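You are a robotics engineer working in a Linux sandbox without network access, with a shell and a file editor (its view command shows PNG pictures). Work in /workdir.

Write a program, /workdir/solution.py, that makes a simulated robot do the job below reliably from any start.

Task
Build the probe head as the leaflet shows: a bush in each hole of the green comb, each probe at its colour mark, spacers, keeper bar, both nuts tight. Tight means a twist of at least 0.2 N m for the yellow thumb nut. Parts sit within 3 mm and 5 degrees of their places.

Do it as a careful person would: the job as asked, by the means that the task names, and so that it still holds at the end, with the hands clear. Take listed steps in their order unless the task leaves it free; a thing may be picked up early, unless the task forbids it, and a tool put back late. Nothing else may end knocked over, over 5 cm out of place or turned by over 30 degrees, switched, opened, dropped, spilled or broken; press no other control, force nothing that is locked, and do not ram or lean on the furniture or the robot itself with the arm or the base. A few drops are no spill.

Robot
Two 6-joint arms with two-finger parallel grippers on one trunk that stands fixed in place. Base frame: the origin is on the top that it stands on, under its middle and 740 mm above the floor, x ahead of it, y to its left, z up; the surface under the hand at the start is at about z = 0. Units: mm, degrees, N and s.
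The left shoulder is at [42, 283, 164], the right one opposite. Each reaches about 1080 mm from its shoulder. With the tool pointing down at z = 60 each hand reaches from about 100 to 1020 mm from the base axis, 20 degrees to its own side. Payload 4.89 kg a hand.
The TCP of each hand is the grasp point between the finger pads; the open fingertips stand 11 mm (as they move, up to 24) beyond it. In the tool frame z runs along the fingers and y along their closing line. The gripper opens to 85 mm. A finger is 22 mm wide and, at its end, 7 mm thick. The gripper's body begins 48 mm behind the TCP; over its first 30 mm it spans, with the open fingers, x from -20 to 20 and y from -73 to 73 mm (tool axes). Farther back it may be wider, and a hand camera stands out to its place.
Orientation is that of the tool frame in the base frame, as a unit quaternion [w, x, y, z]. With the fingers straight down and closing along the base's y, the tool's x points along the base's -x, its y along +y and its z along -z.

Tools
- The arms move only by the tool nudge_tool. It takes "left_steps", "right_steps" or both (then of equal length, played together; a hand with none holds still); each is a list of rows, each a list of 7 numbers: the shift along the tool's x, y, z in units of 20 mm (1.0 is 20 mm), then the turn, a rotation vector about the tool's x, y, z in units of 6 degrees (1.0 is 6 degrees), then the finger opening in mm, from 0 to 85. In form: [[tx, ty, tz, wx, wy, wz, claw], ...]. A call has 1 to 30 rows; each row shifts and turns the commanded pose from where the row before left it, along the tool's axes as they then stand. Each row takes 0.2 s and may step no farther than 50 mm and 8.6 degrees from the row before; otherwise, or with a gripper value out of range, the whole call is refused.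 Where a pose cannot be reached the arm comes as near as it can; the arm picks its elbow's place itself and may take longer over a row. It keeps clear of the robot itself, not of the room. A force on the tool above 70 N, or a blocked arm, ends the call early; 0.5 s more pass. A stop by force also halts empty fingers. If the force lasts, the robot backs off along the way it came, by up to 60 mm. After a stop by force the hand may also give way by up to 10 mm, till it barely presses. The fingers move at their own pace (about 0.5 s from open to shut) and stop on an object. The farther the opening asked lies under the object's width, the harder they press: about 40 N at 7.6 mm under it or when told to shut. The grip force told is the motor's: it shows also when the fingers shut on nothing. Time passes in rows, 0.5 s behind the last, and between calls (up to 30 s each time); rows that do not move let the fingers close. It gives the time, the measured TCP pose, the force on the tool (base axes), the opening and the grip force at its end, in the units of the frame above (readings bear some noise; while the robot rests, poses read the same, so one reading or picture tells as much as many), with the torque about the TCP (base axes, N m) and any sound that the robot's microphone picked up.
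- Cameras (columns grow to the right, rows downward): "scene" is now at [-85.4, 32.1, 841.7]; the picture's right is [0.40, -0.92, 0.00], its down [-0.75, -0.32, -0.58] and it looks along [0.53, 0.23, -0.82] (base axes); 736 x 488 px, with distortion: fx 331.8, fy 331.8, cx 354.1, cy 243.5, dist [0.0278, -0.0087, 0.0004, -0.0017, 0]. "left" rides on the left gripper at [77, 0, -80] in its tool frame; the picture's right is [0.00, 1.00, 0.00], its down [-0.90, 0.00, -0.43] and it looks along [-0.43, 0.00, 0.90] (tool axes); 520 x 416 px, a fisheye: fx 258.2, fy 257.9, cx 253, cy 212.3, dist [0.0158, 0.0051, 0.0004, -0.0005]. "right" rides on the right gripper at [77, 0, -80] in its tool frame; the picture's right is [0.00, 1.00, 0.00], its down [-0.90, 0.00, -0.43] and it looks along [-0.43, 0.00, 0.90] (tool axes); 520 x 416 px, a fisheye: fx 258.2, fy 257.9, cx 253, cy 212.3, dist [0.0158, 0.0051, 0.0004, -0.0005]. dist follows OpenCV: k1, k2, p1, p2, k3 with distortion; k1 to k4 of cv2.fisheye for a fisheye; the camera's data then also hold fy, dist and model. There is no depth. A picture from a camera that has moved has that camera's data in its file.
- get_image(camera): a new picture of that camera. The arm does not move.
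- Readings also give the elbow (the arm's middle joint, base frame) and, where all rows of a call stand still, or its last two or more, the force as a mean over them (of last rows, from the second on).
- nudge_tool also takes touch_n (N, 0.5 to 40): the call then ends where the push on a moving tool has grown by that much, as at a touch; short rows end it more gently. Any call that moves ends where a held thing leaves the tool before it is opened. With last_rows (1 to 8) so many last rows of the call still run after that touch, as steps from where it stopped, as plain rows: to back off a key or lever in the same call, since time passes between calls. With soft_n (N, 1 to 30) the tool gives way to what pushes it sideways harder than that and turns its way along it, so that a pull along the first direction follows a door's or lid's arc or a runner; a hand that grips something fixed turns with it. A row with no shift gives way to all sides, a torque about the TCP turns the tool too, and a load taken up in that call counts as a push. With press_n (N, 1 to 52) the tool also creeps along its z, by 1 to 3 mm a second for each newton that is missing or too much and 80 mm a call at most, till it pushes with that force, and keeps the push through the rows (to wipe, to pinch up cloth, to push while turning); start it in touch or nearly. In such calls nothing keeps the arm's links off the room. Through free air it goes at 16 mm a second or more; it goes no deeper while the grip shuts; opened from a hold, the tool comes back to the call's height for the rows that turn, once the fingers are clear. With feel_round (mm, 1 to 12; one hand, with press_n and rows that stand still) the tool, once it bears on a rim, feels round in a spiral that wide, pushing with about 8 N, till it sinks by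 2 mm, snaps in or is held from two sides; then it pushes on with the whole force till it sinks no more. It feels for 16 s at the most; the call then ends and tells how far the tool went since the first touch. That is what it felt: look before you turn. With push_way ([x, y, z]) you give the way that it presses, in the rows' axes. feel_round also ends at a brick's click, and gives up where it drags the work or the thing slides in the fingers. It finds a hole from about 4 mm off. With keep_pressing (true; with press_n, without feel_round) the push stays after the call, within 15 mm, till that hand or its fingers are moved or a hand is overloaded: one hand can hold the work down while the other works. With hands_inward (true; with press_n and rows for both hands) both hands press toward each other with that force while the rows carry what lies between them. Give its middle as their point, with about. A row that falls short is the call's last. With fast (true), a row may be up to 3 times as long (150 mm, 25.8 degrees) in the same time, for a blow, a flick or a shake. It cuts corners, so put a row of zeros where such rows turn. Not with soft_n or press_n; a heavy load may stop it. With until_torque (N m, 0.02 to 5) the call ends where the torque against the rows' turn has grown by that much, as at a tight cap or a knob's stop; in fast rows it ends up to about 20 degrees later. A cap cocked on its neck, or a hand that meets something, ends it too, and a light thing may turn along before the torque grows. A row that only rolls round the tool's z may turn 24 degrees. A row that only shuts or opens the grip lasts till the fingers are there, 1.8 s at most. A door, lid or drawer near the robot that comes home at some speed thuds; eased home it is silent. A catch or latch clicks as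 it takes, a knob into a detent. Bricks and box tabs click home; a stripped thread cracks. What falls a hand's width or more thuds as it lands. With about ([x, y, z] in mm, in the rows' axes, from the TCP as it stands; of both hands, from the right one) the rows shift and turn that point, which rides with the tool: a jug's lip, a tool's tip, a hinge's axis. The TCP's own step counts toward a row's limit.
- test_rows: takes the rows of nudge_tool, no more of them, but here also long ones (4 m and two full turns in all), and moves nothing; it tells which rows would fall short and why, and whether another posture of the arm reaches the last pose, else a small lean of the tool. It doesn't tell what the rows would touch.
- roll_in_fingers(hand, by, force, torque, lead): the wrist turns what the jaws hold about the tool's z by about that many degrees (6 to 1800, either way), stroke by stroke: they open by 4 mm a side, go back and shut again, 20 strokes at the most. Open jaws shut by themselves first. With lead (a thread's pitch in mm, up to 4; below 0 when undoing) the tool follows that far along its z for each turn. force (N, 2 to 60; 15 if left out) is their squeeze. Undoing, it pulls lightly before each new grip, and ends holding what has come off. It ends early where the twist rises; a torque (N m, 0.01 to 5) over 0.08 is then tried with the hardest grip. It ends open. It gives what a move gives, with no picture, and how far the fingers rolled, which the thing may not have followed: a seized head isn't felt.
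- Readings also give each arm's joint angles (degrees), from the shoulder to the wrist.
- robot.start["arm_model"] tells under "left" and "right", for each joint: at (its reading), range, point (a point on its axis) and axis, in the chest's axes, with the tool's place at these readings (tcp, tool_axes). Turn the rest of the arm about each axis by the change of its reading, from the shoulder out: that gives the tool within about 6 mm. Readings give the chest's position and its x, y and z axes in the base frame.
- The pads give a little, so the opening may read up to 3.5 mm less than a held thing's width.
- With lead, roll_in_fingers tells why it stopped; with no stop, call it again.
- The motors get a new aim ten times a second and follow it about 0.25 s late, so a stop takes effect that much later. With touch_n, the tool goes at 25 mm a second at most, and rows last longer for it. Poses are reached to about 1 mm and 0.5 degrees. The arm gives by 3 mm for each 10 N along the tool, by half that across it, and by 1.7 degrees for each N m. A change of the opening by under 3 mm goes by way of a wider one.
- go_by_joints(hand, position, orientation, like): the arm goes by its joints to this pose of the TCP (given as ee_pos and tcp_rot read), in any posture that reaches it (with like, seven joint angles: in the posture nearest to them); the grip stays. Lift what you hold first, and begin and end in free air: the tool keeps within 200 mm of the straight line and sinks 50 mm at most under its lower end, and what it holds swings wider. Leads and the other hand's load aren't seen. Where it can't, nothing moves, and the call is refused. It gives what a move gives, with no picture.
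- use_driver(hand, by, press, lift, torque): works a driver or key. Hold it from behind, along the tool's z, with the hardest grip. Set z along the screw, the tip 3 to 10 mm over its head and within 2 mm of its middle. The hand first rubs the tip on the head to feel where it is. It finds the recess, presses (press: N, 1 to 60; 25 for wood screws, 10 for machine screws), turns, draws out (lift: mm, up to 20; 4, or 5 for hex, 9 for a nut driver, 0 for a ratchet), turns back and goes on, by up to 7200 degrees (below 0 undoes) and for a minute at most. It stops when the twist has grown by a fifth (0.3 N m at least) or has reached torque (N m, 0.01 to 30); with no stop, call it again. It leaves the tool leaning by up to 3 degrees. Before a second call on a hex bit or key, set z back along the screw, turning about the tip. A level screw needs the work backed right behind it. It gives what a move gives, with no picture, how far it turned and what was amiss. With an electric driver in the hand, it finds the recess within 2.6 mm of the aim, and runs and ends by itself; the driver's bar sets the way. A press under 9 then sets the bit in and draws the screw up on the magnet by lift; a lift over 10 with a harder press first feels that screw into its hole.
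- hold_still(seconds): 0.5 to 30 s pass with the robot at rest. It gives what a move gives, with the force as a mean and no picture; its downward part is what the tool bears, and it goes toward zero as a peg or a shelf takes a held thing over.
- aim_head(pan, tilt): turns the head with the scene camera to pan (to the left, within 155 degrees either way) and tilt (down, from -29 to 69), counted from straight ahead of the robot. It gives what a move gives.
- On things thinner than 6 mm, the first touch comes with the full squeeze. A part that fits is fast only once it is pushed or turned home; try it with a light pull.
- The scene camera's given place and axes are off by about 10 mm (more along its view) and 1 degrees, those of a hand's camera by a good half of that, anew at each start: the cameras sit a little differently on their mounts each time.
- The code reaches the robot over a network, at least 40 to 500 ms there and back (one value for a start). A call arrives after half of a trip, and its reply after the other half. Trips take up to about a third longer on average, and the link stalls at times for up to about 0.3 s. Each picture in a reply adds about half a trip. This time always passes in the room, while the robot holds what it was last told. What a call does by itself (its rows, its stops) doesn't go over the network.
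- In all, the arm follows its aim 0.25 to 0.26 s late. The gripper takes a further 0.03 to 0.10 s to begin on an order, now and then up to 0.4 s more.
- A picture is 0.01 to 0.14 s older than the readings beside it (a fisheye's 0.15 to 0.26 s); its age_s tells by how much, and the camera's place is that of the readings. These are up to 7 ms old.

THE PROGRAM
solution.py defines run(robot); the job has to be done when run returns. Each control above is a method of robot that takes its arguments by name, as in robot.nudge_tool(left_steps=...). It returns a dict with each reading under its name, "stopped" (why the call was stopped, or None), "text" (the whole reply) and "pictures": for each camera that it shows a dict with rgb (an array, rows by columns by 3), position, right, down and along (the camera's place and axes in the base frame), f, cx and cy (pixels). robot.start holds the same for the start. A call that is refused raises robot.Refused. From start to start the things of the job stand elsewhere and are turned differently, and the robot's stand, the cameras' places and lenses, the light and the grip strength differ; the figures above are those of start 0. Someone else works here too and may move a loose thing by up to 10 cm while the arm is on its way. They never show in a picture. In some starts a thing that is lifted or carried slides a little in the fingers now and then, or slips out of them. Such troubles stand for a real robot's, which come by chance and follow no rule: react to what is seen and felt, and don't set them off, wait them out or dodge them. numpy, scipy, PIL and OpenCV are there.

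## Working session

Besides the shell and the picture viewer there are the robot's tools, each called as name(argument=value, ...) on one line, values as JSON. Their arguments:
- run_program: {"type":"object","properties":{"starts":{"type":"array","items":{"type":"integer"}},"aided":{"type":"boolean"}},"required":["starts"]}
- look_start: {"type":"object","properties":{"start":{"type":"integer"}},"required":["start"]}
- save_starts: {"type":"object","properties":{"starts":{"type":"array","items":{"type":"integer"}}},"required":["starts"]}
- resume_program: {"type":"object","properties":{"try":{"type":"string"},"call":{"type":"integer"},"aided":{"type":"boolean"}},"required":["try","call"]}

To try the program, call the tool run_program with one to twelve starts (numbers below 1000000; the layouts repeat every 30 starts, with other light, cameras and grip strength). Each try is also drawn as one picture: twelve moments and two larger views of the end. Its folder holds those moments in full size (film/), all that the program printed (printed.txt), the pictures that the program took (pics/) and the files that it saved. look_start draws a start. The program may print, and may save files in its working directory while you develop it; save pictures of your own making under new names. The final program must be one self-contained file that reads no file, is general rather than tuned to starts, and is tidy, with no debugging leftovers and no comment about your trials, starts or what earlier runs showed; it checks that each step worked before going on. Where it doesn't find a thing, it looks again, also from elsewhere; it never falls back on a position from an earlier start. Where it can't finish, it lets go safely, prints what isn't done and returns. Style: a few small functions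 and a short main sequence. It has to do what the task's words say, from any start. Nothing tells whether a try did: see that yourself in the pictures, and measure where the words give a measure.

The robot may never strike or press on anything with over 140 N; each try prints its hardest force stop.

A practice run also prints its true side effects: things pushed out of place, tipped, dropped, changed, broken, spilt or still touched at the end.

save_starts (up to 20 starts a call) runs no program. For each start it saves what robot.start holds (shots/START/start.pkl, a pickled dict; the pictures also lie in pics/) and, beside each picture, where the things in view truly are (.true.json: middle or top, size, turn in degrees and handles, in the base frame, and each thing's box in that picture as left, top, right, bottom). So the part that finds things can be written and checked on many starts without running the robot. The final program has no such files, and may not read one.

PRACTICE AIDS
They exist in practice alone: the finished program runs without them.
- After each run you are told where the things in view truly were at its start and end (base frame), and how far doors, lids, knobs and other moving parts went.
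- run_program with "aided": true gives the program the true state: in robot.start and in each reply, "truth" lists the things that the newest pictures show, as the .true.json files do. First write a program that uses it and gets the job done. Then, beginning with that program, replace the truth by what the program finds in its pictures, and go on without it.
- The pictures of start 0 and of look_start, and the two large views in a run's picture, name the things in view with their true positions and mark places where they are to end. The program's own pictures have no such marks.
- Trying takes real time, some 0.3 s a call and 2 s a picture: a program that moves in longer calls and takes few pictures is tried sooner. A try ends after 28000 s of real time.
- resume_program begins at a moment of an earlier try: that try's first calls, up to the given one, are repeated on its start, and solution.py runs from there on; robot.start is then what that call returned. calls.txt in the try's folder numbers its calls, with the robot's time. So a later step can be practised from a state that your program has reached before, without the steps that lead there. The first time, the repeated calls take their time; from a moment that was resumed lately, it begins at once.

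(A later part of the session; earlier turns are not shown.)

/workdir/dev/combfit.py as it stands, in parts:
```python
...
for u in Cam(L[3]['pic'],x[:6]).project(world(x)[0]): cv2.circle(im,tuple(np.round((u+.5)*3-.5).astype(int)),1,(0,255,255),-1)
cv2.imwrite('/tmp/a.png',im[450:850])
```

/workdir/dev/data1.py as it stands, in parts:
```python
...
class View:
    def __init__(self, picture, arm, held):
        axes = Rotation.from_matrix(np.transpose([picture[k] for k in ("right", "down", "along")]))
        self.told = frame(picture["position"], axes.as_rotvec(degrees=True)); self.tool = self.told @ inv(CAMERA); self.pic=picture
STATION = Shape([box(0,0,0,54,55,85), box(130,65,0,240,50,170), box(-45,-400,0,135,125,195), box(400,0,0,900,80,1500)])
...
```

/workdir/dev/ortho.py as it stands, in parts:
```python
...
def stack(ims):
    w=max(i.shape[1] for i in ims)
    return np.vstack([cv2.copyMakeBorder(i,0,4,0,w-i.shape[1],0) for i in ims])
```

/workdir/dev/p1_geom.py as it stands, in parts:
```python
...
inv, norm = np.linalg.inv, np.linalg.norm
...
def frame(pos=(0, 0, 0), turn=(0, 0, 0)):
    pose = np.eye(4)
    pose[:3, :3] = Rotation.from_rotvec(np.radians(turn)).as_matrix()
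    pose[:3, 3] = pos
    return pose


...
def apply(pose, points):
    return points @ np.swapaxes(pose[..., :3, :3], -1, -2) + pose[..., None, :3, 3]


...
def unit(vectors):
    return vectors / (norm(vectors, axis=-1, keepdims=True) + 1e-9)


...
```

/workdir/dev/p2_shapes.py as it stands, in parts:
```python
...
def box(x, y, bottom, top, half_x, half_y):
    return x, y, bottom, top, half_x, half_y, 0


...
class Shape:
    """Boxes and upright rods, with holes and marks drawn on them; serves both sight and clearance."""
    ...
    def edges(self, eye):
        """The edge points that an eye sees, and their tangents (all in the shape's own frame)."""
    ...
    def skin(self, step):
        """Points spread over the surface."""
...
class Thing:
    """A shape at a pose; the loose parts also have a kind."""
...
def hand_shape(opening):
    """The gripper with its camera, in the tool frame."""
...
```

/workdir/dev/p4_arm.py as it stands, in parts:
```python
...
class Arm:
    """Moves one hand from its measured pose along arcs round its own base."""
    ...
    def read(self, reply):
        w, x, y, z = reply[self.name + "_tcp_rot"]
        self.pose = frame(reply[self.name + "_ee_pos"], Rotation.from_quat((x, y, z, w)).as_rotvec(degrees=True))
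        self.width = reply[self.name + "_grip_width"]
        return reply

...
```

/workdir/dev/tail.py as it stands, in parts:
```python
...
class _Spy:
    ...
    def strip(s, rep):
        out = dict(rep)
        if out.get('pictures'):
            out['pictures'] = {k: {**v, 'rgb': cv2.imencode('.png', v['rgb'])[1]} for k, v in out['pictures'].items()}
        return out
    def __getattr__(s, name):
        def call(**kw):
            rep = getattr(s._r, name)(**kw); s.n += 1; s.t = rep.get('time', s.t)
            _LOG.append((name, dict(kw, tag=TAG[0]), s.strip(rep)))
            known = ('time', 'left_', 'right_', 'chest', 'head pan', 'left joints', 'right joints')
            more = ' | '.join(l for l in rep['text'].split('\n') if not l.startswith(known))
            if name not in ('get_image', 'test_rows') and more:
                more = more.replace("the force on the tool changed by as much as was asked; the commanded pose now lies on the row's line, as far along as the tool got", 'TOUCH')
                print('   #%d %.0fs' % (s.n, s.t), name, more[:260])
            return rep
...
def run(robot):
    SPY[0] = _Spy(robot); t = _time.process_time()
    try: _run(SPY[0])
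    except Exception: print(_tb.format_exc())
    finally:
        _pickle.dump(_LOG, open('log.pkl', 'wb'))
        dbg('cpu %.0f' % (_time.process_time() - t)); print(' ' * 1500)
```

run_program(starts=[0,1,3,5,6,10,12,16,19], aided=true)

```text
start 0: the program ran to its end; ended at 198 s after 116 calls; force stops 0; side effects: none; picture: runs/007_start0/film.png
truly, at the start (base frame, mm): green probe comb middle [255.0, 216.0, 49.0], turned -49.0 degrees; insulating bush middle [368.0, 575.0, 29.0], turned -90.0 degrees; red contact probe middle [368.0, -5.0, 50.0], turned -90.0 degrees; insulating bush middle [368.0, 515.0, 29.0], turned -90.0 degrees; black contact probe middle [428.0, -5.0, 50.0], turned -90.0 degrees; insulating bush middle [395.0, 391.0, 19.0], turned -128.0 degrees; red contact probe middle [368.0, -65.0, 50.0], turned -90.0 degrees; insulating bush middle [487.0, 615.0, 19.0], turned -148.0 degrees; black contact probe middle [428.0, -65.0, 50.0], turned -90.0 degrees; insulating bush middle [428.0, 515.0, 29.0], turned -90.0 degrees; red contact probe middle [368.0, -125.0, 50.0], turned -90.0 degrees; insulating bush middle [468.0, 396.0, 19.0], turned -79.0 degrees; black contact probe middle [428.0, -125.0, 50.0], turned -90.0 degrees; keeper bar middle [298.0, 555.0, 22.0], turned -90.0 degrees; steel spacer middle [331.0, 16.0, 20.0], turned -5.0 degrees; steel spacer middle [236.0, -33.0, 12.0], turned 174.0 degrees
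truly, at the end (base frame, mm): green probe comb middle [286.0, 219.0, 49.0], turned -110.0 degrees; insulating bush middle [368.0, 575.0, 29.0], turned -90.0 degrees; red contact probe middle [368.0, -5.0, 50.0], turned -90.0 degrees; insulating bush middle [368.0, 515.0, 29.0], turned -90.0 degrees; black contact probe middle [428.0, -5.0, 50.0], turned -90.0 degrees; insulating bush middle [395.0, 391.0, 19.0], turned -128.0 degrees; red contact probe middle [368.0, -65.0, 50.0], turned -90.0 degrees; insulating bush middle [487.0, 615.0, 19.0], turned -148.0 degrees; black contact probe middle [428.0, -65.0, 50.0], turned -90.0 degrees; insulating bush middle [428.0, 515.0, 29.0], turned -90.0 degrees; red contact probe middle [368.0, -125.0, 50.0], turned -90.0 degrees; insulating bush middle [468.0, 396.0, 19.0], turned -79.0 degrees; black contact probe middle [428.0, -125.0, 50.0], turned -90.0 degrees; keeper bar middle [298.0, 555.0, 22.0], turned -90.0 degrees; steel spacer middle [331.0, 16.0, 20.0], turned -5.0 degrees; steel spacer middle [236.0, -33.0, 12.0], turned 174.0 degrees
35 57s spacer [331.  16.  44.] r 513 345 0 tests 1
#38 63s spacer [331.  16.  44.] r 513 150 0 tests 2
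#41 69s spacer [236. -33.  36.] r 425 45 0 tests 1
#44 73s spacer [236. -33.  36.] r 425 105 0 tests 2
#47 77s probe [368.  -5.  80.] r 517 45 0 tests 1
#50 81s probe [368.  -5.  80.] r 517 345 0 tests 2
#54 90s probe [ 428. -125.   80.] r 472 180 -35 tests 1
#58 100s probe [ 428. -125.   80.] r 472 240 -45 tests 2
#58 100s move 30 0 -60 True
#63 114s width 44.1
   #66 121s nudge_tool stopped in row 10 (right hand): TOUCH
#89 157s bush [368. 575.  64.] r 345 45 0 tests 1
#92 160s bush [368. 575.  64.] r 345 105 0 tests 2
#95 165s bush [368. 515.  64.] r 322 45 0 tests 1
#98 168s bush [368. 515.  64.] r 322 345 0 tests 2
#101 172s bush [395. 391.  54.] r 336 15 0 tests 1
#104 176s bush [395. 391.  54.] r 336 75 0 tests 2
#107 180s bush [468. 396.  54.] r 409 15 0 tests 1
#110 184s bush [468. 396.  54.] r 409 75 0 tests 2
#111 184s bar left 90.0 0 every row is in reach
#116 197s cpu 4

start 1: the program ran to its end; ended at 125 s after 97 calls; force stops 0; side effects: none; picture: runs/007_start1/film.png
truly, at the start (base frame, mm): green probe comb middle [244.0, 66.0, 49.0], turned -8.0 degrees; insulating bush middle [350.0, 515.0, 27.0], turned -83.0 degrees; red contact probe middle [318.0, -105.0, 50.0], turned -90.0 degrees; insulating bush middle [318.0, 415.0, 29.0], turned -90.0 degrees; black contact probe middle [378.0, -105.0, 50.0], turned -90.0 degrees; insulating bush middle [337.0, 296.0, 19.0], turned 159.0 degrees; red contact probe middle [318.0, -165.0, 50.0], turned -90.0 degrees; insulating bush middle [426.0, 538.0, 10.0], turned 151.0 degrees; black contact probe middle [378.0, -165.0, 50.0], turned -90.0 degrees; insulating bush middle [443.0, 440.0, 19.0], turned -14.0 degrees; red contact probe middle [318.0, -225.0, 50.0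], turned -90.0 degrees; insulating bush middle [418.0, 280.0, 10.0], turned 99.0 degrees; black contact probe middle [378.0, -225.0, 50.0], turned -90.0 degrees; keeper bar middle [248.0, 455.0, 22.0], turned -90.0 degrees; steel spacer middle [109.0, -51.0, 12.0], turned -17.0 degrees; steel spacer middle [245.0, -129.0, 20.0], turned 170.0 degrees
truly, at the end (base frame, mm): green probe comb middle [244.0, 66.0, 49.0], turned -8.0 degrees; insulating bush middle [350.0, 515.0, 27.0], turned -83.0 degrees; insulating bush middle [318.0, 415.0, 29.0], turned -90.0 degrees; black contact probe middle [378.0, -105.0, 50.0], turned -90.0 degrees; insulating bush middle [337.0, 296.0, 19.0], turned 159.0 degrees; insulating bush middle [426.0, 538.0, 10.0], turned 151.0 degrees; insulating bush middle [443.0, 440.0, 19.0], turned -14.0 degrees; insulating bush middle [418.0, 280.0, 10.0], turned 99.0 degrees; keeper bar middle [248.0, 455.0, 22.0], turned -90.0 degrees; yellow thumb nut middle [214.0, -343.0, 16.0], turned -65.0 degrees; bush kit board middle [308.0, 455.0, 19.0], turned -90.0 degrees; black plug middle [478.0, 471.0, 14.0], turned -180.0 degrees; yellow plug middle [478.0, 383.0, 14.0], turned 0.0 degrees; black plug middle [518.0, 471.0, 14.0], turned 180.0 degrees; yellow plug middle [518.0, 383.0, 14.0], turned 0.0 degrees; black lead middle [498.0, 608.0, 10.0]
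4.] r 384 330 0 tests 2
#89 114s bar left 90.0 -30 left hand would fall short: row 18, 19, 20, 21, 22 (row 18: the arm would meet the robot's body; short by 11.0 mm and 7.0 degrees; no clear posture reaches the last pose from here; it does with the to
#90 114s bar left 90.0 -45 left hand would fall short: row 19, 20, 21, 22, 23 (row 19: the arm would meet the robot's body; short by 11.0 mm and 8.0 degrees; no clear posture reaches the last pose from here; it does with the to
#92 117s bar right 90.0 0 right hand would fall short: row 19, 20, 21, 22, 23, 24, 25, 26, 27, 28, 29, 30 (row 19: the arm would meet the other arm; short by 19.0 mm and 2.0 degrees; another posture of the arm reaches the last
#93 117s bar right -90.0 0 right hand would fall short: row 19, 20, 21, 22, 23, 24, 25, 26, 27, 28, 29, 30 (row 19: the arm would meet the other arm; short by 19.0 mm and 2.0 degrees; another posture of the arm reaches the last
#94 117s bar right 90.0 15 every row is in reach
#97 125s cpu 4

start 3: the program ran to its end; ended at 166 s after 114 calls; force stops 0; side effects: none; picture: runs/007_start3/film.png
truly, at the start (base frame, mm): green probe comb middle [288.0, 232.0, 49.0], turned 6.0 degrees; insulating bush middle [346.0, 568.0, 27.0], turned 98.0 degrees; red contact probe middle [368.0, -55.0, 50.0], turned -90.0 degrees; insulating bush middle [368.0, 465.0, 29.0], turned -90.0 degrees; black contact probe middle [428.0, -55.0, 50.0], turned -90.0 degrees; insulating bush middle [368.0, 405.0, 29.0], turned -90.0 degrees; red contact probe middle [368.0, -115.0, 50.0], turned -90.0 degrees; insulating bush middle [475.0, 503.0, 19.0], turned -117.0 degrees; black contact probe middle [428.0, -115.0, 50.0], turned -90.0 degrees; insulating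 bush middle [428.0, 465.0, 29.0], turned -90.0 degrees; red contact probe middle [368.0, -175.0, 50.0], turned -90.0 degrees; insulating bush middle [491.0, 406.0, 19.0], turned -142.0 degrees; black contact probe middle [428.0, -175.0, 50.0], turned -90.0 degrees; keeper bar middle [298.0, 505.0, 22.0], turned -90.0 degrees; steel spacer middle [106.0, 1.0, 12.0], turned 66.0 degrees; steel spacer middle [165.0, -124.0, 12.0], turned 161.0 degrees
truly, at the end (base frame, mm): green probe comb middle [298.0, 210.0, 49.0], turned 16.0 degrees; insulating bush middle [346.0, 568.0, 27.0], turned 98.0 degrees; red contact probe middle [368.0, -55.0, 50.0], turned -90.0 degrees; insulating bush middle [368.0, 465.0, 29.0], turned -90.0 degrees; black contact probe middle [428.0, -55.0, 50.0], turned -90.0 degrees; insulating bush middle [368.0, 405.0, 29.0], turned -90.0 degrees; red contact probe middle [368.0, -115.0, 50.0], turned -90.0 degrees; insulating bush middle [475.0, 503.0, 19.0], turned -117.0 degrees; black contact probe middle [428.0, -115.0, 50.0], turned -90.0 degrees; insulating bush middle [428.0, 465.0, 29.0], turned -90.0 degrees; red contact probe middle [368.0, -175.0, 50.0], turned -90.0 degrees; insulating bush middle [491.0, 406.0, 19.0], turned -142.0 degrees; black contact probe middle [428.0, -175.0, 50.0], turned -90.0 degrees; keeper bar middle [298.0, 505.0, 22.0], turned -90.0 degrees; steel spacer middle [106.0, 1.0, 12.0], turned 66.0 degrees; steel spacer middle [165.0, -124.0, 12.0], turned 161.0 degrees
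s 1
#32 37s nut [ 198.6 -186.7   30. ] r 271 330 0 tests 2
#35 42s spacer [106.   1.  36.] r 424 60 0 tests 1
#38 46s spacer [106.   1.  36.] r 424 120 0 tests 2
#41 51s spacer [ 165. -124.   36.] r 314 45 0 tests 1
#44 54s spacer [ 165. -124.   36.] r 314 105 0 tests 2
#47 59s probe [368. -55.  80.] r 478 30 0 tests 1
#50 62s probe [368. -55.  80.] r 478 90 0 tests 2
#53 67s probe [ 428. -175.   80.] r 442 180 -35 tests 1
#57 77s probe [ 428. -175.   80.] r 442 240 -45 tests 2
#57 77s move 10 -20 10 True
#61 87s width 43.9
#87 127s bush [346. 568.  62.] r 322 45 0 tests 1
#90 131s bush [346. 568.  62.] r 322 105 0 tests 2
#93 135s bush [368. 465.  64.] r 311 30 0 tests 1
#96 139s bush [368. 465.  64.] r 311 90 0 tests 2
#99 143s bush [368. 405.  64.] r 308 30 0 tests 1
#102 146s bush [368. 405.  64.] r 308 330 0 tests 2
#105 150s bush [491. 406.  54.] r 431 15 0 tests 1
#108 154s bush [491. 406.  54.] r 431 75 0 tests 2
#109 154s bar left 90.0 0 every row is in reach
#114 166s cpu 4

start 5: the program ran to its end; ended at 161 s after 99 calls; force stops 0; side effects: none; picture: runs/007_start5/film.png
truly, at the start (base frame, mm): green probe comb middle [329.0, 218.0, 49.0], turned -102.0 degrees; insulating bush middle [368.0, 575.0, 29.0], turned -90.0 degrees; red contact probe middle [368.0, -5.0, 50.0], turned -90.0 degrees; insulating bush middle [368.0, 515.0, 29.0], turned -90.0 degrees; black contact probe middle [428.0, -5.0, 50.0], turned -90.0 degrees; insulating bush middle [368.0, 455.0, 29.0], turned -90.0 degrees; red contact probe middle [368.0, -65.0, 50.0], turned -90.0 degrees; insulating bush middle [461.0, 568.0, 29.0], turned -153.0 degrees; black contact probe middle [428.0, -65.0, 50.0], turned -90.0 degrees; insulating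 bush middle [428.0, 515.0, 29.0], turned -90.0 degrees; red contact probe middle [368.0, -125.0, 50.0], turned -90.0 degrees; insulating bush middle [475.0, 407.0, 19.0], turned 133.0 degrees; black contact probe middle [428.0, -125.0, 50.0], turned -90.0 degrees; keeper bar middle [298.0, 555.0, 22.0], turned -90.0 degrees; steel spacer middle [312.0, 14.0, 20.0], turned -37.0 degrees; steel spacer middle [241.0, -71.0, 8.0], turned 88.0 degrees
truly, at the end (base frame, mm): green probe comb middle [329.0, 218.0, 49.0], turned -102.0 degrees; insulating bush middle [368.0, 575.0, 29.0], turned -90.0 degrees; red contact probe middle [368.0, -5.0, 50.0], turned -90.0 degrees; insulating bush middle [368.0, 515.0, 29.0], turned -90.0 degrees; black contact probe middle [428.0, -5.0, 50.0], turned -90.0 degrees; insulating bush middle [368.0, 455.0, 29.0], turned -90.0 degrees; red contact probe middle [368.0, -65.0, 50.0], turned -90.0 degrees; insulating bush middle [461.0, 568.0, 29.0], turned -153.0 degrees; black contact probe middle [428.0, -65.0, 50.0], turned -90.0 degrees; insulating bush middle [428.0, 515.0, 29.0], turned -90.0 degrees; red contact probe middle [368.0, -125.0, 50.0], turned -90.0 degrees; insulating bush middle [475.0, 407.0, 19.0], turned 133.0 degrees; black contact probe middle [428.0, -125.0, 50.0], turned -90.0 degrees; keeper bar middle [298.0, 555.0, 22.0], turned -90.0 degrees; steel spacer middle [312.0, 14.0, 20.0], turned -37.0 degrees; steel spacer middle [241.0, -71.0, 8.0], turned 88.0 degrees
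. ] r 390 330 0 tests 2
#26 40s NO POSE nut (np.float64(278.93760343094664), np.float64(-293.3769189733558), 30) 0
#29 45s spacer [312.  14.  44.] r 502 30 0 tests 1
#32 49s spacer [312.  14.  44.] r 502 330 0 tests 2
#35 54s spacer [241. -71.  32.] r 393 45 0 tests 1
#38 58s spacer [241. -71.  32.] r 393 345 0 tests 2
#41 62s probe [368.  -5.  80.] r 517 45 0 tests 1
#44 66s probe [368.  -5.  80.] r 517 345 0 tests 2
#48 75s probe [ 428. -125.   80.] r 472 180 -35 tests 1
#52 85s probe [ 428. -125.   80.] r 472 240 -45 tests 2
#72 120s bush [461. 568.  64.] r 427 45 0 tests 1
#75 124s bush [461. 568.  64.] r 427 345 0 tests 2
#78 128s bush [368. 575.  64.] r 345 45 0 tests 1
#81 132s bush [368. 575.  64.] r 345 105 0 tests 2
#84 136s bush [368. 515.  64.] r 322 45 0 tests 1
#87 140s bush [368. 515.  64.] r 322 345 0 tests 2
#90 144s bush [475. 407.  54.] r 415 15 0 tests 1
#93 148s bush [475. 407.  54.] r 415 75 0 tests 2
#94 148s bar left 90.0 0 every row is in reach
#99 161s cpu 4

start 6: the program ran to its end; ended at 134 s after 108 calls; force stops 0; side effects: none; picture: runs/007_start6/film.png
truly, at the start (base frame, mm): green probe comb middle [135.0, 131.0, 49.0], turned -9.0 degrees; insulating bush middle [268.0, 475.0, 29.0], turned -90.0 degrees; red contact probe middle [268.0, -105.0, 50.0], turned -90.0 degrees; insulating bush middle [268.0, 415.0, 29.0], turned -90.0 degrees; black contact probe middle [328.0, -105.0, 50.0], turned -90.0 degrees; insulating bush middle [268.0, 355.0, 29.0], turned -90.0 degrees; red contact probe middle [268.0, -165.0, 50.0], turned -90.0 degrees; insulating bush middle [374.0, 512.0, 19.0], turned 85.0 degrees; black contact probe middle [328.0, -165.0, 50.0], turned -90.0 degrees; insulating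 bush middle [368.0, 372.0, 19.0], turned 76.0 degrees; red contact probe middle [268.0, -225.0, 50.0], turned -90.0 degrees; insulating bush middle [387.0, 325.0, 19.0], turned 105.0 degrees; black contact probe middle [328.0, -225.0, 50.0], turned -90.0 degrees; keeper bar middle [198.0, 455.0, 22.0], turned -90.0 degrees; steel spacer middle [93.0, -93.0, 12.0], turned -145.0 degrees; steel spacer middle [188.0, -193.0, 20.0], turned 15.0 degrees
truly, at the end (base frame, mm): green probe comb middle [212.0, 122.0, 49.0], turned -19.0 degrees; insulating bush middle [268.0, 475.0, 29.0], turned -90.0 degrees; red contact probe middle [268.0, -105.0, 50.0], turned -90.0 degrees; insulating bush middle [268.0, 415.0, 29.0], turned -90.0 degrees; black contact probe middle [328.0, -105.0, 50.0], turned -90.0 degrees; insulating bush middle [268.0, 355.0, 29.0], turned -90.0 degrees; red contact probe middle [268.0, -165.0, 50.0], turned -90.0 degrees; insulating bush middle [374.0, 512.0, 19.0], turned 85.0 degrees; black contact probe middle [328.0, -165.0, 50.0], turned -90.0 degrees; insulating bush middle [368.0, 372.0, 19.0], turned 76.0 degrees; red contact probe middle [268.0, -225.0, 50.0], turned -90.0 degrees; insulating bush middle [387.0, 325.0, 19.0], turned 105.0 degrees; black contact probe middle [328.0, -225.0, 50.0], turned -90.0 degrees; keeper bar middle [198.0, 455.0, 22.0], turned -90.0 degrees; steel spacer middle [93.0, -93.0, 12.0], turned -145.0 degrees; steel spacer middle [188.0, -193.0, 20.0], turned 15.0 degrees
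1, 22, 23, 24, 25, 26, 27, 28, 29, 30 (row 19: the arm would meet the other arm; short by 34.0 mm and 3.0 degrees; no clear posture reaches the last pose from
#105 134s bar right 90.0 15 right hand would fall short: row 27, 28, 29, 30 (row 27: the arm would meet the other arm; short by 7.0 mm and 0.0 degrees; no clear posture reaches the last pose from here)
#106 134s bar right -90.0 -15 right hand would fall short: row 22, 23, 27, 28, 29, 30 (row 22: the arm would meet the other arm; short by 6.0 mm and 0.0 degrees; no clear posture reaches the last pose from here)
#107 134s bar right -90.0 -30 right hand would fall short: row 27, 28, 29, 30 (row 27: the arm would meet the other arm; short by 13.0 mm and 1.0 degrees; no clear posture reaches the last pose from here)
#108 134s bar right -90.0 -45 right hand would fall short: row 27, 28, 29, 30 (row 27: the arm would meet the other arm; short by 17.0 mm and 1.0 degrees; no clear posture reaches the last pose from here)
#108 134s cpu 3

start 10: the program ran to its end; ended at 136 s after 98 calls; force stops 0; side effects: none; picture: runs/007_start10/film.png
truly, at the start (base frame, mm): green probe comb middle [247.0, 152.0, 49.0], turned -148.0 degrees; insulating bush middle [391.0, 508.0, 29.0], turned -47.0 degrees; red contact probe middle [368.0, -105.0, 50.0], turned -90.0 degrees; insulating bush middle [368.0, 415.0, 29.0], turned -90.0 degrees; black contact probe middle [428.0, -105.0, 50.0], turned -90.0 degrees; insulating bush middle [368.0, 355.0, 29.0], turned -90.0 degrees; red contact probe middle [368.0, -165.0, 50.0], turned -90.0 degrees; insulating bush middle [473.0, 517.0, 19.0], turned 1.0 degrees; black contact probe middle [428.0, -165.0, 50.0], turned -90.0 degrees; insulating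 bush middle [487.0, 414.0, 19.0], turned 48.0 degrees; red contact probe middle [368.0, -225.0, 50.0], turned -90.0 degrees; insulating bush middle [431.0, 243.0, 19.0], turned -68.0 degrees; black contact probe middle [428.0, -225.0, 50.0], turned -90.0 degrees; keeper bar middle [298.0, 455.0, 22.0], turned -90.0 degrees; steel spacer middle [285.0, -67.0, 20.0], turned 48.0 degrees; steel spacer middle [203.0, -135.0, 12.0], turned 30.0 degrees
truly, at the end (base frame, mm): green probe comb middle [247.0, 152.0, 49.0], turned -148.0 degrees; insulating bush middle [391.0, 508.0, 29.0], turned -47.0 degrees; red contact probe middle [368.0, -105.0, 50.0], turned -90.0 degrees; insulating bush middle [368.0, 415.0, 29.0], turned -90.0 degrees; black contact probe middle [428.0, -105.0, 50.0], turned -90.0 degrees; insulating bush middle [368.0, 355.0, 29.0], turned -90.0 degrees; red contact probe middle [368.0, -165.0, 50.0], turned -90.0 degrees; insulating bush middle [473.0, 517.0, 19.0], turned 1.0 degrees; black contact probe middle [428.0, -165.0, 50.0], turned -90.0 degrees; insulating bush middle [487.0, 414.0, 19.0], turned 48.0 degrees; red contact probe middle [368.0, -225.0, 50.0], turned -90.0 degrees; insulating bush middle [431.0, 243.0, 19.0], turned -68.0 degrees; black contact probe middle [428.0, -225.0, 50.0], turned -90.0 degrees; keeper bar middle [298.0, 455.0, 22.0], turned -90.0 degrees; steel spacer middle [285.0, -67.0, 20.0], turned 48.0 degrees; steel spacer middle [203.0, -135.0, 12.0], turned 30.0 degrees
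28s nut [ 250.4 -250.9   30. ] r 255 15 0 tests 1
#26 32s nut [ 250.4 -250.9   30. ] r 255 315 0 tests 2
#29 37s spacer [285. -67.  44.] r 419 45 0 tests 1
#32 40s spacer [285. -67.  44.] r 419 345 0 tests 2
#35 44s spacer [ 203. -135.   36.] r 319 45 0 tests 1
#38 47s spacer [ 203. -135.   36.] r 319 345 0 tests 2
#41 51s probe [ 368. -105.   80.] r 441 30 0 tests 1
#44 54s probe [ 368. -105.   80.] r 441 330 0 tests 2
#47 59s probe [ 428. -225.   80.] r 416 240 -45 tests 1
#51 67s probe [ 428. -225.   80.] r 416 135 -45 tests 2
#71 99s bush [431. 243.  54.] r 411 0 0 tests 1
#74 102s bush [431. 243.  54.] r 411 300 0 tests 2
#77 107s bush [391. 508.  64.] r 342 45 0 tests 1
#80 110s bush [391. 508.  64.] r 342 345 0 tests 2
#83 114s bush [368. 415.  64.] r 308 30 0 tests 1
#86 117s bush [368. 415.  64.] r 308 330 0 tests 2
#89 120s bush [487. 414.  54.] r 427 15 0 tests 1
#92 124s bush [487. 414.  54.] r 427 75 0 tests 2
#93 124s bar left 90.0 0 every row is in reach
#98 136s cpu 4

start 12: the program ran to its end; ended at 159 s after 115 calls; force stops 0; side effects: none; picture: runs/007_start12/film.png
truly, at the start (base frame, mm): green probe comb middle [274.0, 176.0, 49.0], turned 173.0 degrees; insulating bush middle [364.0, 515.0, 27.0], turned -124.0 degrees; red contact probe middle [368.0, -105.0, 50.0], turned -90.0 degrees; insulating bush middle [368.0, 415.0, 29.0], turned -90.0 degrees; black contact probe middle [428.0, -105.0, 50.0], turned -90.0 degrees; insulating bush middle [343.0, 315.0, 27.0], turned 162.0 degrees; red contact probe middle [368.0, -165.0, 50.0], turned -90.0 degrees; insulating bush middle [436.0, 517.0, 27.0], turned -119.0 degrees; black contact probe middle [428.0, -165.0, 50.0], turned -90.0 degrees; insulating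 bush middle [428.0, 415.0, 29.0], turned -90.0 degrees; red contact probe middle [368.0, -225.0, 50.0], turned -90.0 degrees; insulating bush middle [455.0, 295.0, 19.0], turned -31.0 degrees; black contact probe middle [428.0, -225.0, 50.0], turned -90.0 degrees; keeper bar middle [298.0, 455.0, 22.0], turned -90.0 degrees; steel spacer middle [294.0, -42.0, 8.0], turned -6.0 degrees; steel spacer middle [281.0, -191.0, 20.0], turned 0.0 degrees
truly, at the end (base frame, mm): green probe comb middle [272.0, 175.0, 49.0], turned -177.0 degrees; insulating bush middle [364.0, 515.0, 27.0], turned -124.0 degrees; red contact probe middle [368.0, -105.0, 50.0], turned -90.0 degrees; insulating bush middle [368.0, 415.0, 29.0], turned -90.0 degrees; black contact probe middle [428.0, -105.0, 50.0], turned -90.0 degrees; insulating bush middle [343.0, 315.0, 27.0], turned 162.0 degrees; red contact probe middle [368.0, -165.0, 50.0], turned -90.0 degrees; insulating bush middle [436.0, 517.0, 27.0], turned -119.0 degrees; black contact probe middle [428.0, -165.0, 50.0], turned -90.0 degrees; insulating bush middle [428.0, 415.0, 29.0], turned -90.0 degrees; red contact probe middle [368.0, -225.0, 50.0], turned -90.0 degrees; insulating bush middle [455.0, 295.0, 19.0], turned -31.0 degrees; black contact probe middle [428.0, -225.0, 50.0], turned -90.0 degrees; keeper bar middle [298.0, 455.0, 22.0], turned -90.0 degrees; steel spacer middle [294.0, -42.0, 8.0], turned -6.0 degrees; steel spacer middle [281.0, -191.0, 20.0], turned 0.0 degrees
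 66s probe [ 428. -225.   80.] r 416 240 -45 tests 1
#57 74s probe [ 428. -225.   80.] r 416 135 -45 tests 2
#57 74s move 0 0 10 True
#58 74s    no 353.0 right hand would fall short: row 9, 10, 11, 12 (row 9: the arm would meet the other arm; short by 14.0 mm and 5.0 degrees; another posture of the arm reaches the last pose)
#62 82s width 43.9
   #64 86s nudge_tool stopped in row 3 (right hand): the held thing left the tool; the commanded pose is now the measured one
   #65 88s nudge_tool stopped in row 5 (right hand): TOUCH
#88 122s bush [364. 515.  62.] r 318 45 0 tests 1
#91 126s bush [364. 515.  62.] r 318 345 0 tests 2
#94 129s bush [368. 415.  64.] r 308 30 0 tests 1
#97 132s bush [368. 415.  64.] r 308 330 0 tests 2
#100 136s bush [343. 315.  62.] r 302 0 0 tests 1
#103 139s bush [343. 315.  62.] r 302 60 0 tests 2
#106 143s bush [455. 295.  54.] r 414 0 0 tests 1
#109 146s bush [455. 295.  54.] r 414 60 0 tests 2
#110 146s bar left 90.0 0 every row is in reach
#115 159s cpu 4

start 16: the program ran to its end; ended at 179 s after 111 calls; force stops 0; side effects: none; picture: runs/007_start16/film.png
truly, at the start (base frame, mm): green probe comb middle [258.0, 252.0, 49.0], turned 138.0 degrees; insulating bush middle [368.0, 625.0, 29.0], turned -90.0 degrees; red contact probe middle [368.0, 45.0, 50.0], turned -90.0 degrees; insulating bush middle [368.0, 565.0, 29.0], turned -90.0 degrees; black contact probe middle [428.0, 45.0, 50.0], turned -90.0 degrees; insulating bush middle [397.0, 356.0, 10.0], turned 140.0 degrees; red contact probe middle [368.0, -15.0, 50.0], turned -90.0 degrees; insulating bush middle [470.0, 644.0, 19.0], turned -53.0 degrees; black contact probe middle [428.0, -15.0, 50.0], turned -90.0 degrees; insulating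 bush middle [466.0, 571.0, 19.0], turned -83.0 degrees; red contact probe middle [368.0, -75.0, 50.0], turned -90.0 degrees; insulating bush middle [493.0, 480.0, 19.0], turned 32.0 degrees; black contact probe middle [428.0, -75.0, 50.0], turned -90.0 degrees; keeper bar middle [298.0, 605.0, 22.0], turned -90.0 degrees; steel spacer middle [296.0, 73.0, 20.0], turned 32.0 degrees; steel spacer middle [169.0, 24.0, 12.0], turned 122.0 degrees
truly, at the end (base frame, mm): green probe comb middle [290.0, 192.0, 49.0], turned -172.0 degrees; insulating bush middle [368.0, 625.0, 29.0], turned -90.0 degrees; red contact probe middle [368.0, 45.0, 50.0], turned -90.0 degrees; insulating bush middle [368.0, 565.0, 29.0], turned -90.0 degrees; black contact probe middle [428.0, 45.0, 50.0], turned -90.0 degrees; insulating bush middle [397.0, 356.0, 10.0], turned 140.0 degrees; red contact probe middle [368.0, -15.0, 50.0], turned -90.0 degrees; insulating bush middle [470.0, 644.0, 19.0], turned -53.0 degrees; black contact probe middle [428.0, -15.0, 50.0], turned -90.0 degrees; insulating bush middle [466.0, 571.0, 19.0], turned -83.0 degrees; red contact probe middle [368.0, -75.0, 50.0], turned -90.0 degrees; insulating bush middle [493.0, 480.0, 19.0], turned 32.0 degrees; black contact probe middle [428.0, -75.0, 50.0], turned -90.0 degrees; keeper bar middle [298.0, 605.0, 22.0], turned -90.0 degrees; steel spacer middle [296.0, 73.0, 20.0], turned 32.0 degrees; steel spacer middle [169.0, 24.0, 12.0], turned 122.0 degrees
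 1
#32 50s nut [273.9 -59.2  30. ] r 419 345 0 tests 2
#35 55s spacer [296.  73.  44.] r 547 45 0 tests 1
#38 59s spacer [296.  73.  44.] r 547 105 0 tests 2
#41 63s spacer [169.  24.  36.] r 457 60 0 tests 1
#44 66s spacer [169.  24.  36.] r 457 0 0 tests 2
#47 71s probe [368.  45.  80.] r 558 45 0 tests 1
#50 74s probe [368.  45.  80.] r 558 345 0 tests 2
#54 83s probe [428. -75.  80.] r 504 180 -35 tests 1
#54 83s move 30 -60 50 True
#58 92s width 44.1
   #60 96s nudge_tool the left upper arm leant on something, up to 8 N
#84 136s bush [397. 356.  45.] r 343 15 0 tests 1
#87 140s bush [397. 356.  45.] r 343 315 0 tests 2
#90 145s bush [368. 625.  64.] r 370 60 0 tests 1
#93 149s bush [368. 625.  64.] r 370 0 0 tests 2
#96 153s bush [368. 565.  64.] r 340 45 0 tests 1
#99 156s bush [368. 565.  64.] r 340 105 0 tests 2
#102 161s bush [493. 480.  54.] r 437 30 0 tests 1
#105 165s bush [493. 480.  54.] r 437 330 0 tests 2
#106 165s bar left 90.0 0 every row is in reach
#111 179s cpu 4

start 19: the program ran to its end; ended at 68 s after 160 calls; force stops 0; side effects: none; picture: runs/007_start19/film.png
truly, at the start (base frame, mm): green probe comb middle [198.0, 168.0, 49.0], turned -145.0 degrees; insulating bush middle [367.0, 563.0, 27.0], turned -176.0 degrees; red contact probe middle [368.0, -55.0, 50.0], turned -90.0 degrees; insulating bush middle [368.0, 465.0, 29.0], turned -90.0 degrees; black contact probe middle [428.0, -55.0, 50.0], turned -90.0 degrees; insulating bush middle [356.0, 335.0, 19.0], turned 82.0 degrees; red contact probe middle [368.0, -115.0, 50.0], turned -90.0 degrees; insulating bush middle [489.0, 550.0, 19.0], turned 152.0 degrees; black contact probe middle [428.0, -115.0, 50.0], turned -90.0 degrees; insulating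 bush middle [462.0, 461.0, 29.0], turned -60.0 degrees; red contact probe middle [368.0, -175.0, 50.0], turned -90.0 degrees; insulating bush middle [472.0, 343.0, 13.0], turned 48.0 degrees; black contact probe middle [428.0, -175.0, 50.0], turned -90.0 degrees; keeper bar middle [298.0, 505.0, 22.0], turned -90.0 degrees; steel spacer middle [222.0, -79.0, 12.0], turned 47.0 degrees; steel spacer middle [317.0, -106.0, 20.0], turned 35.0 degrees
truly, at the end (base frame, mm): green probe comb middle [198.0, 168.0, 49.0], turned -145.0 degrees; insulating bush middle [367.0, 563.0, 27.0], turned -176.0 degrees; red contact probe middle [368.0, -55.0, 50.0], turned -90.0 degrees; insulating bush middle [368.0, 465.0, 29.0], turned -90.0 degrees; black contact probe middle [428.0, -55.0, 50.0], turned -90.0 degrees; insulating bush middle [356.0, 335.0, 19.0], turned 82.0 degrees; red contact probe middle [368.0, -115.0, 50.0], turned -90.0 degrees; insulating bush middle [489.0, 550.0, 19.0], turned 152.0 degrees; black contact probe middle [428.0, -115.0, 50.0], turned -90.0 degrees; insulating bush middle [462.0, 461.0, 29.0], turned -60.0 degrees; red contact probe middle [368.0, -175.0, 50.0], turned -90.0 degrees; insulating bush middle [472.0, 343.0, 13.0], turned 48.0 degrees; black contact probe middle [428.0, -175.0, 50.0], turned -90.0 degrees; keeper bar middle [298.0, 505.0, 22.0], turned -90.0 degrees; steel spacer middle [222.0, -79.0, 12.0], turned 47.0 degrees; steel spacer middle [317.0, -106.0, 20.0], turned 35.0 degrees
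 arm would meet the other arm; short by 5.0 mm and 4.0 degrees; no clear posture reaches the last pose 
#151 43s bar left 90.0 -15 left hand would fall short: row 5 (row 5: the arm would meet the other arm; short by 23.0 mm and 5.0 degrees; another posture of the arm reaches the last pose)
#152 43s bar left -90.0 15 left hand would fall short: row 6, 7, 8, 9, 10, 11, 12, 13, 14, 15, 16, 17, 18 (row 6: the arm would meet the other arm; short by 9.0 mm and 8.0 degrees; another posture of the arm reaches the last po
#153 43s bar left 90.0 -30 left hand would fall short: row 5 (row 5: the arm would meet the other arm; short by 20.0 mm and 4.0 degrees; another posture of the arm reaches the last pose)
#154 43s bar left -90.0 -30 left hand would fall short: row 6, 7, 8, 9, 10, 11, 12, 13, 14, 15, 16, 17, 18, 19 (row 6: the arm would meet the other arm; short by 9.0 mm and 8.0 degrees; no clear posture reaches the last pose fro
#155 43s bar left 90.0 -45 every row is in reach
#160 67s cpu 4
```

```bash
cd /workdir; sed -i "s/print(' ' \* 1500)/print('.' * 1500)/" dev/tail.py; cat > dev/pr.sh <<'E'
#!/bin/bash
# pr.sh run pattern
grep -v '^ *$' $1/printed.txt | grep -v '^\.\.\.\.' | sed -e 's/  */ /g' -e 's/np.float64//g' -e 's/ hand would fall short: row[ ,0-9]*//' | cut -c1-${2:-170}
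E
chmod +x dev/pr.sh; dev/pr.sh runs/007_start19 | head -14; echo; dev/pr.sh runs/007_start6 | grep -E "SHORT|nut| no |bar|move|NO POSE" | head -30; echo; for s in 0 1 3 5 10 12 16; do echo == $s; dev/pr.sh runs/007_start$s | grep -E "SHORT|nuts| no |bar|NO POSE" | cut -c1-140| head -6; done
```

```text
 #5 10s nudge_tool right hand out of reach, approached as far as the arm can: row 1 (row 1: the arm would meet the other arm; short by 1.0 mm and 3.0 degrees)
#5 10s SHORT right [189.2 150. 150. ] ((63.973602630509845), (-24.99999999999999))
 #7 11s nudge_tool right hand out of reach, approached as far as the arm can: row 1 (row 1: the arm would meet the other arm; short by 0.0 mm and 8.0 degrees)
#7 11s SHORT right [198. 168. 165.] ((-226.02639736949013), (7.0167092985348775e-15))
 #9 12s nudge_tool right hand out of reach, approached as far as the arm can: row 1 (row 1: the arm would meet the other arm; short by 3.0 mm and 7.0 degrees)
#9 12s SHORT right [198. 168. 190.] ((63.973602630509845), (9.999999999999995))
 #11 13s nudge_tool right hand out of reach, approached as far as the arm can: row 1 (row 1: the arm would meet the other arm; short by 25.0 mm and 0.0 degrees)
#11 13s SHORT right [400.9 289.3 225. ] ((54.52797501189855), (-24.999999999999986))
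 #13 14s nudge_tool right hand out of reach, approached as far as the arm can: row 1 (row 1: the arm would meet the other arm; short by 25.0 mm and 0.0 degrees)
#13 14s SHORT right [323. 107.7 225. ] ((50.377518311700925), (-24.999999999999986))
 #15 16s nudge_tool right hand out of reach, approached as far as the arm can: row 1 (row 1: the arm would meet the other arm; short by 25.0 mm and 0.0 degrees)
#15 16s SHORT right [361.2 -92. 225. ] ((29.92157002504976), (-24.99999999999999))
 #17 17s nudge_tool right hand out of reach, approached as far as the arm can: row 1 (row 1: the arm would meet the other arm; short by 26.0 mm and 0.0 degrees)
#17 17s SHORT right [ 295.9 -267.2 225. ] ((4.458143252174281), (-24.999999999999986))

#11 18s SHORT right [400.9 289.3 225. ] ((54.52797501189855), (-24.999999999999986))
#20 27s nuts [array([ 170.2, -265.1, 14. ]), array([ 244.7, -342.9, 14. ])]
#21 27s no 15 -20 right(row 9: the arm would meet the robot's body; short by 4.0 mm and 0.0 degrees; no clear posture reaches the last
#22 27s no 0 -20 right(row 10: the arm would meet the robot's body; short by 10.0 mm and 0.0 degrees; no clear posture reaches t
#25 30s nut [ 170.2 -265.1 30. ] r 190 30 -20 tests 3
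#28 33s nut [ 170.2 -265.1 30. ] r 190 90 -20 tests 4
#28 33s NO POSE nut ((244.6631244775677), (-342.9035730253257), 30) 0
#49 59s move 80 -10 -10 True
#101 130s bar left 90.0 -45 left(row 7: the arm would meet the robot's body; short by 14.0 mm and 3.0 degrees; no clear posture reaches the last pose from here)
#103 134s bar right 90.0 0 right(row 19: the arm would meet the other arm; short by 33.0 mm and 3.0 degrees; no clear posture reaches the last pose from
#104 134s bar right -90.0 0 right(row 19: the arm would meet the other arm; short by 34.0 mm and 3.0 degrees; no clear posture reaches the last pose from
#105 134s bar right 90.0 15 right(row 27: the arm would meet the other arm; short by 7.0 mm and 0.0 degrees; no clear posture reaches the last pose from here)
#106 134s bar right -90.0 -15 right(row 22: the arm would meet the other arm; short by 6.0 mm and 0.0 degrees; no clear posture reaches the last pose from here)
#107 134s bar right -90.0 -30 right(row 27: the arm would meet the other arm; short by 13.0 mm and 1.0 degrees; no clear posture reaches the last pose from here)
#108 134s bar right -90.0 -45 right(row 27: the arm would meet the other arm; short by 17.0 mm and 1.0 degrees; no clear posture reaches the last pose from here)

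== 0
#11 21s SHORT right [400.9 289.3 225. ] ((54.52797501189855), (-24.999999999999986))
#20 31s nuts [array([ 263.5, -205.7, 14. ]), array([ 230.2, -142.1, 14. ])]
#111 184s bar left 90.0 0 every row is in reach
== 1
#11 19s SHORT right [400.9 289.3 225. ] ((54.52797501189855), (-24.999999999999986))
#13 20s SHORT right [323. 107.7 225. ] ((50.377518311700925), (-24.999999999999986))
#15 20s SHORT right [361.2 -92. 225. ] ((29.92157002504976), (-24.99999999999999))
#20 26s nuts [array([ 210.4, -343.4, 14. ]), array([ 220.9, -253.6, 14. ])]
#20 26s NO POSE nut ((210.43802503758656), (-343.43120409463), 30) 0
#89 114s bar left 90.0 -30 left(row 18: the arm would meet the robot's body; short by 11.0 mm and 7.0 degrees; no clear posture reaches the 
== 3
#7 12s SHORT right [288. 232. 165.] ((-230.4607993711925), (7.016709298534876e-15))
#9 14s SHORT right [288. 232. 190.] ((59.53920062880752), (9.999999999999995))
#11 15s SHORT right [400.9 289.3 225. ] ((54.52797501189855), (-24.999999999999986))
#13 16s SHORT right [323. 107.7 225. ] ((50.377518311700925), (-24.999999999999986))
#15 18s SHORT right [361.2 -92. 225. ] ((29.92157002504976), (-24.99999999999999))
#17 19s SHORT right [ 295.9 -267.2 225. ] ((4.458143252174281), (-24.999999999999986))
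== 5
#11 22s SHORT right [400.9 289.3 225. ] ((54.52797501189855), (-24.999999999999986))
#20 32s nuts [array([ 296.2, -110.2, 14. ]), array([ 278.9, -293.4, 14. ])]
#26 40s NO POSE nut ((278.93760343094664), (-293.3769189733558), 30) 0
#94 148s bar left 90.0 0 every row is in reach
== 10
#11 19s SHORT right [400.9 289.3 225. ] ((54.52797501189855), (-24.999999999999986))
#13 20s SHORT right [323. 107.7 225. ] ((50.377518311700925), (-24.999999999999986))
#15 21s SHORT right [361.2 -92. 225. ] ((29.92157002504976), (-24.99999999999999))
#17 22s SHORT right [ 295.9 -267.2 225. ] ((4.458143252174281), (-24.999999999999986))
#20 25s nuts [array([ 281.2, -420.2, 14. ]), array([ 250.4, -250.9, 14. ])]
#20 25s NO POSE nut ((281.2117599891909), (-420.19531016493266), 30) 0
== 12
#11 20s SHORT right [400.9 289.3 225. ] ((54.52797501189855), (-24.999999999999986))
#13 21s SHORT right [323. 107.7 225. ] ((50.377518311700925), (-24.999999999999986))
#15 22s SHORT right [361.2 -92. 225. ] ((29.92157002504976), (-24.99999999999999))
#17 23s SHORT right [ 295.9 -267.2 225. ] ((4.458143252174281), (-24.999999999999986))
#20 25s nuts [array([ 160.5, -247.4, 14. ]), array([ 296.6, -319.7, 14. ])]
#58 74s no 353.0 right(row 9: the arm would meet the other arm; short by 14.0 mm and 5.0 degrees; another posture of the arm reaches the las
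== 16
#11 20s SHORT right [400.9 289.3 225. ] ((54.52797501189855), (-24.999999999999986))
#20 30s nuts [array([ 348.9, -148.9, 14. ]), array([273.9, -59.2, 14. ])]
#106 165s bar left 90.0 0 every row is in reach
```

```bash
cd /workdir; cat > dev/p3_sight.py <<'E'

# ---------------------------------------------------------------- sight

CAMERA = frame((77, 0, -80), (0, -25.5, 0)) @ frame(turn=(0, 0, 90))


def sample(image, pixels, method=cv2.INTER_LINEAR):
    """The image's values at these pixels; zero outside it."""
    count = pixels.size // 2
    grid = np.resize(pixels.astype(np.float32), (count // 256 + 1, 256, 2))
    values = cv2.remap(image, grid, None, method).reshape(-1, *image.shape[2:])
    return values[:count].reshape(*pixels.shape[:-1], *image.shape[2:])


class View:
    """One picture of a hand's fisheye camera."""

    def __init__(self, picture, arm, held=None):
        axes = Rotation.from_matrix(np.transpose([picture[key] for key in ("right", "down", "along")]))
        self.arm, self.tool = arm, frame(picture["position"], axes.as_rotvec(degrees=True)) @ inv(CAMERA)
        self.focal, self.centre = np.array([picture["f"], picture["fy"]]), np.array([picture["cx"], picture["cy"]])
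        self.bend = [*picture["dist"][::-1], 1]
        self.image = np.log(picture["rgb"].astype(np.float32) + 20)
        self.open = np.ones(self.image.shape[:2], np.float32)
        self.open[:3] = self.open[-3:] = self.open[:, :3] = self.open[:, -3:] = 0
        self.blank(Thing(Shape(hand_shape(arm.width).solids[:-3]), self.tool))
        self.grain = self.edge_field()

    @property
    def pose(self):
        return self.tool @ CAMERA @ self.arm.mount

    def blank(self, thing):
        """Leaves out the part of the picture that the thing covers."""
        for solid in thing.shape.solids:
            hull = cv2.convexHull(self.project(apply(thing.pose, Shape([solid]).skin(8))).round().astype(np.int32))
            cv2.fillConvexPoly(self.open, hull, 0)
            cv2.polylines(self.open, [hull], True, 0, 5)

    def edge_field(self):
        """For each pixel, how clearly an edge runs through it and which way (as a doubled angle)."""
        smooth = cv2.GaussianBlur(self.image, None, 0.7)
        dx, dy = (cv2.Sobel(smooth, -1, *order, scale=1 / 8) for order in ((1, 0), (0, 1)))
        field = np.dstack([(dx * dx - dy * dy).sum(2), (2 * dx * dy).sum(2), (dx * dx + dy * dy).sum(2)])
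        field = cv2.GaussianBlur(field, None, 0.7)
        self.noise = np.sqrt(np.percentile(field[..., 2], 30))
        return field[..., :2] / (field[..., 2:] + (3 * self.noise) ** 2)

    def project(self, points):
        local = apply(inv(self.pose), points)
        radius = np.hypot(local[..., 0], local[..., 1]) + 1e-9
        angle = np.arctan2(radius, local[..., 2])
        return local[..., :2] * (angle * np.polyval(self.bend, angle ** 2) / radius)[..., None] * self.focal + self.centre

    def cast(self, pixels, z):
        """Where the rays through these pixels meet the level z."""
        offset = (pixels - self.centre) / self.focal
        angle = bent = norm(offset, axis=-1, keepdims=True)
        for _ in range(4):
            angle = bent / np.polyval(self.bend, angle ** 2)
        rays = np.concatenate([unit(offset) * np.sin(angle), np.cos(angle)], -1) @ self.pose[:3, :3].T
        return self.pose[:3, 3] + rays * (z - self.pose[2, 3]) / np.minimum(rays[..., 2:], -0.05)

    def sees(self, point):
        return sample(self.open, self.project(point[None]))[0] == 1

    def outline(self, thing):
        """The thing's edge points as seen from here, and the edges' normals in the picture."""
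        points, tangents = thing.shape.edges((inv(thing.pose) @ self.pose)[:3, 3])
        points, tangents = apply(thing.pose, points), tangents @ thing.pose[:3, :3].T
        return points, unit(self.project(points + tangents / 10) - self.project(points))[:, ::-1] * (-1, 1)

    def agreement(self, thing, shifts):
        """For each shift of the thing: the sum of its edges' support, and how many of them are in sight."""
        points, normals = self.outline(thing)
        pixels = self.project(points + shifts[:, None])
        doubled = np.c_[normals[:, 0] ** 2 - normals[:, 1] ** 2, 2 * normals[:, 0] * normals[:, 1]]
        weight = sample(self.open, pixels)
        return ((sample(self.grain, pixels) * doubled).sum(-1) * weight).sum(-1), weight.sum(-1)

    def misses(self, thing, reach):
        """Edge points, their pixels per mm across the edge, and how far off the picture's edge lies."""
        points, normals = self.outline(thing)
        pixels, steps = self.project(points), np.arange(-reach - 1, reach + 1.1, 0.5)
        profile = sample(self.image, pixels[:, None] + normals[:, None] * steps[:, None], cv2.INTER_CUBIC)
        contrast, steps = norm(profile[:, 3:] - profile[:, :-3], axis=2), steps[1:-2] + 0.25
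        peak = (contrast[:, 1:-1] >= contrast[:, :-2]) & (contrast[:, 1:-1] >= contrast[:, 2:])
        merit = peak * np.sqrt(contrast[:, 1:-1]) * np.exp(-(steps[1:-1] / reach) ** 2)
        best = merit.argmax(1) + 1
        a, b, c = (contrast[np.arange(len(best)), best + i] for i in (-1, 0, 1))
        miss = steps[best] + 0.25 * (a - c) / np.minimum(a - 2 * b + c, -1e-6)
        slope = np.stack([((self.project(points + e) - pixels) * normals).sum(1) for e in np.eye(3)], 1)
        good = peak.any(1) & (b > 5 * self.noise) & (sample(self.open, pixels) == 1)
        return points[good], slope[good], miss[good]


def score(thing, views, shifts=np.zeros((1, 3))):
    """How well the pictures bear the thing out at each shift: near 1 if it is there, near 0 if not."""
    support, count = np.sum([view.agreement(thing, shifts) for view in views], 0)
    return support / (count + 8)


def effect(points, slope, axes):
    """How a small motion along and about these axes moves the edge points across their edges."""
    slope = slope @ axes[:3, :3]
    return np.c_[slope, np.radians(np.cross(apply(inv(axes), points), slope))]


def solve(effects, misses, give, gone, tolerance):
    """The motion that best removes the misses, heedless of outliers and held back by the give."""
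    step, stiffness = np.zeros(len(give)), 1 / (np.array(give, float) ** 2 + 1e-9)
    for _ in range(8):
        weighted = effects.T / (tolerance ** 2 + (misses - effects @ step) ** 2)
        step = np.linalg.solve(weighted @ effects + np.diag(stiffness), weighted @ misses - stiffness * gone)
    return step


def fit(thing, views, give, reaches=(4, 3, 2, 2), axes=None):
    """The thing, moved until its edges lie on those of the pictures."""
    turned, gone = np.eye(4) if axes is None else frame(-axes[:3, 3]) @ axes, np.zeros(6)
    for reach in reaches:
        axes = frame(thing.middle) @ turned
        points, slope, misses = map(np.concatenate, zip(*[view.misses(thing, reach) for view in views]))
        step = solve(effect(points, slope, axes), misses, give, gone, reach / 4)
        thing, gone = Thing(thing.shape, axes @ frame(step[:3], step[3:]) @ inv(axes) @ thing.pose, thing.kind), gone + step
    thing.score = score(thing, views)[0]
    return thing


def search(things, views, span, step):
    """The best of the things, each tried at level shifts up to the span."""
    grid = np.arange(-span, span + 0.1, step)
    shifts = np.array([(x, y, 0) for x in grid for y in grid])
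    scores = np.array([score(thing, views, shifts) for thing in things])
    best, shift = np.unravel_index(scores.argmax(), scores.shape)
    return Thing(things[best].shape, frame(shifts[shift]) @ things[best].pose, things[best].kind, scores.max())

E
cat > dev/off.py <<'E'
import pickle,time,sys,glob
for f in sorted(glob.glob('/workdir/dev/p[0-9]_*.py')): exec(compile(open(f).read(),f,'exec'))
np.set_printoptions(precision=2,suppress=True,linewidth=200)
def load(run):
    log=pickle.load(open(f'/workdir/runs/{run}/log.pkl','rb'))
    class R: start=log[0][2]
    arms={n:Arm(R,n) for n in('left','right')}; views=[]
    for i,(name,kw,rep) in enumerate(log):
        if 'left_ee_pos' in rep:
            for a in arms.values(): a.read(rep)
        if name=='get_image':
            a=arms[kw['camera']]; p=dict(rep['pictures'][a.name]); p['rgb']=cv2.imdecode(p['rgb'],1)
            v=View(p,a); v.tag=kw['tag']; v.truth=rep.get('truth'); v.rgb=p['rgb']; v.n=i; v.width=a.width; views.append(v)
    return arms,views,log
def draw(v,things=(),sc=2,box=None,mask=False,dots=True):
    im=cv2.resize(v.rgb[...,::-1],None,fx=sc,fy=sc,interpolation=cv2.INTER_CUBIC)
    if mask: im[cv2.resize(v.open,None,fx=sc,fy=sc)<0.5,2]=160
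    for t in things:
        for u in v.project(v.outline(t)[0]): cv2.circle(im,tuple(np.clip(np.round((u+.5)*sc-.5),-9999,9999).astype(int)),1 if sc>2.5 else 0,(255,0,255),-1)
    if box is not None:
        c=((v.project(np.array([box[0]],float))[0]+.5)*sc).astype(int); h=int(box[1]*sc); im=cv2.getRectSubPix(im,(2*h,2*h),(float(c[0]),float(c[1])))
    return im[::-1,::-1].copy()
def mont(ims,cols,out='/tmp/a.png',labels=None):
    ims=list(ims)
    for im,l in zip(ims,labels or []): cv2.putText(im,str(l),(3,12),0,0.42,(0,255,255),1)
    while len(ims)%cols: ims.append(np.zeros_like(ims[0]))
    cv2.imwrite(out,np.vstack([np.hstack(ims[i:i+cols]) for i in range(0,len(ims),cols)]))
E
cat > /tmp/t.py <<'E'
exec(open('/workdir/dev/off.py').read())
ims=[];lab=[]
for s in (0,1,3,5,6,10,12,16,19):
    arms,views,log=load(f'007_start{s}')
    ims.append(draw(views[0],sc=1,mask=s==0)); lab.append(s)
mont(ims,3,labels=lab)
E
python3 /tmp/t.py
```

```text
(no output)
```

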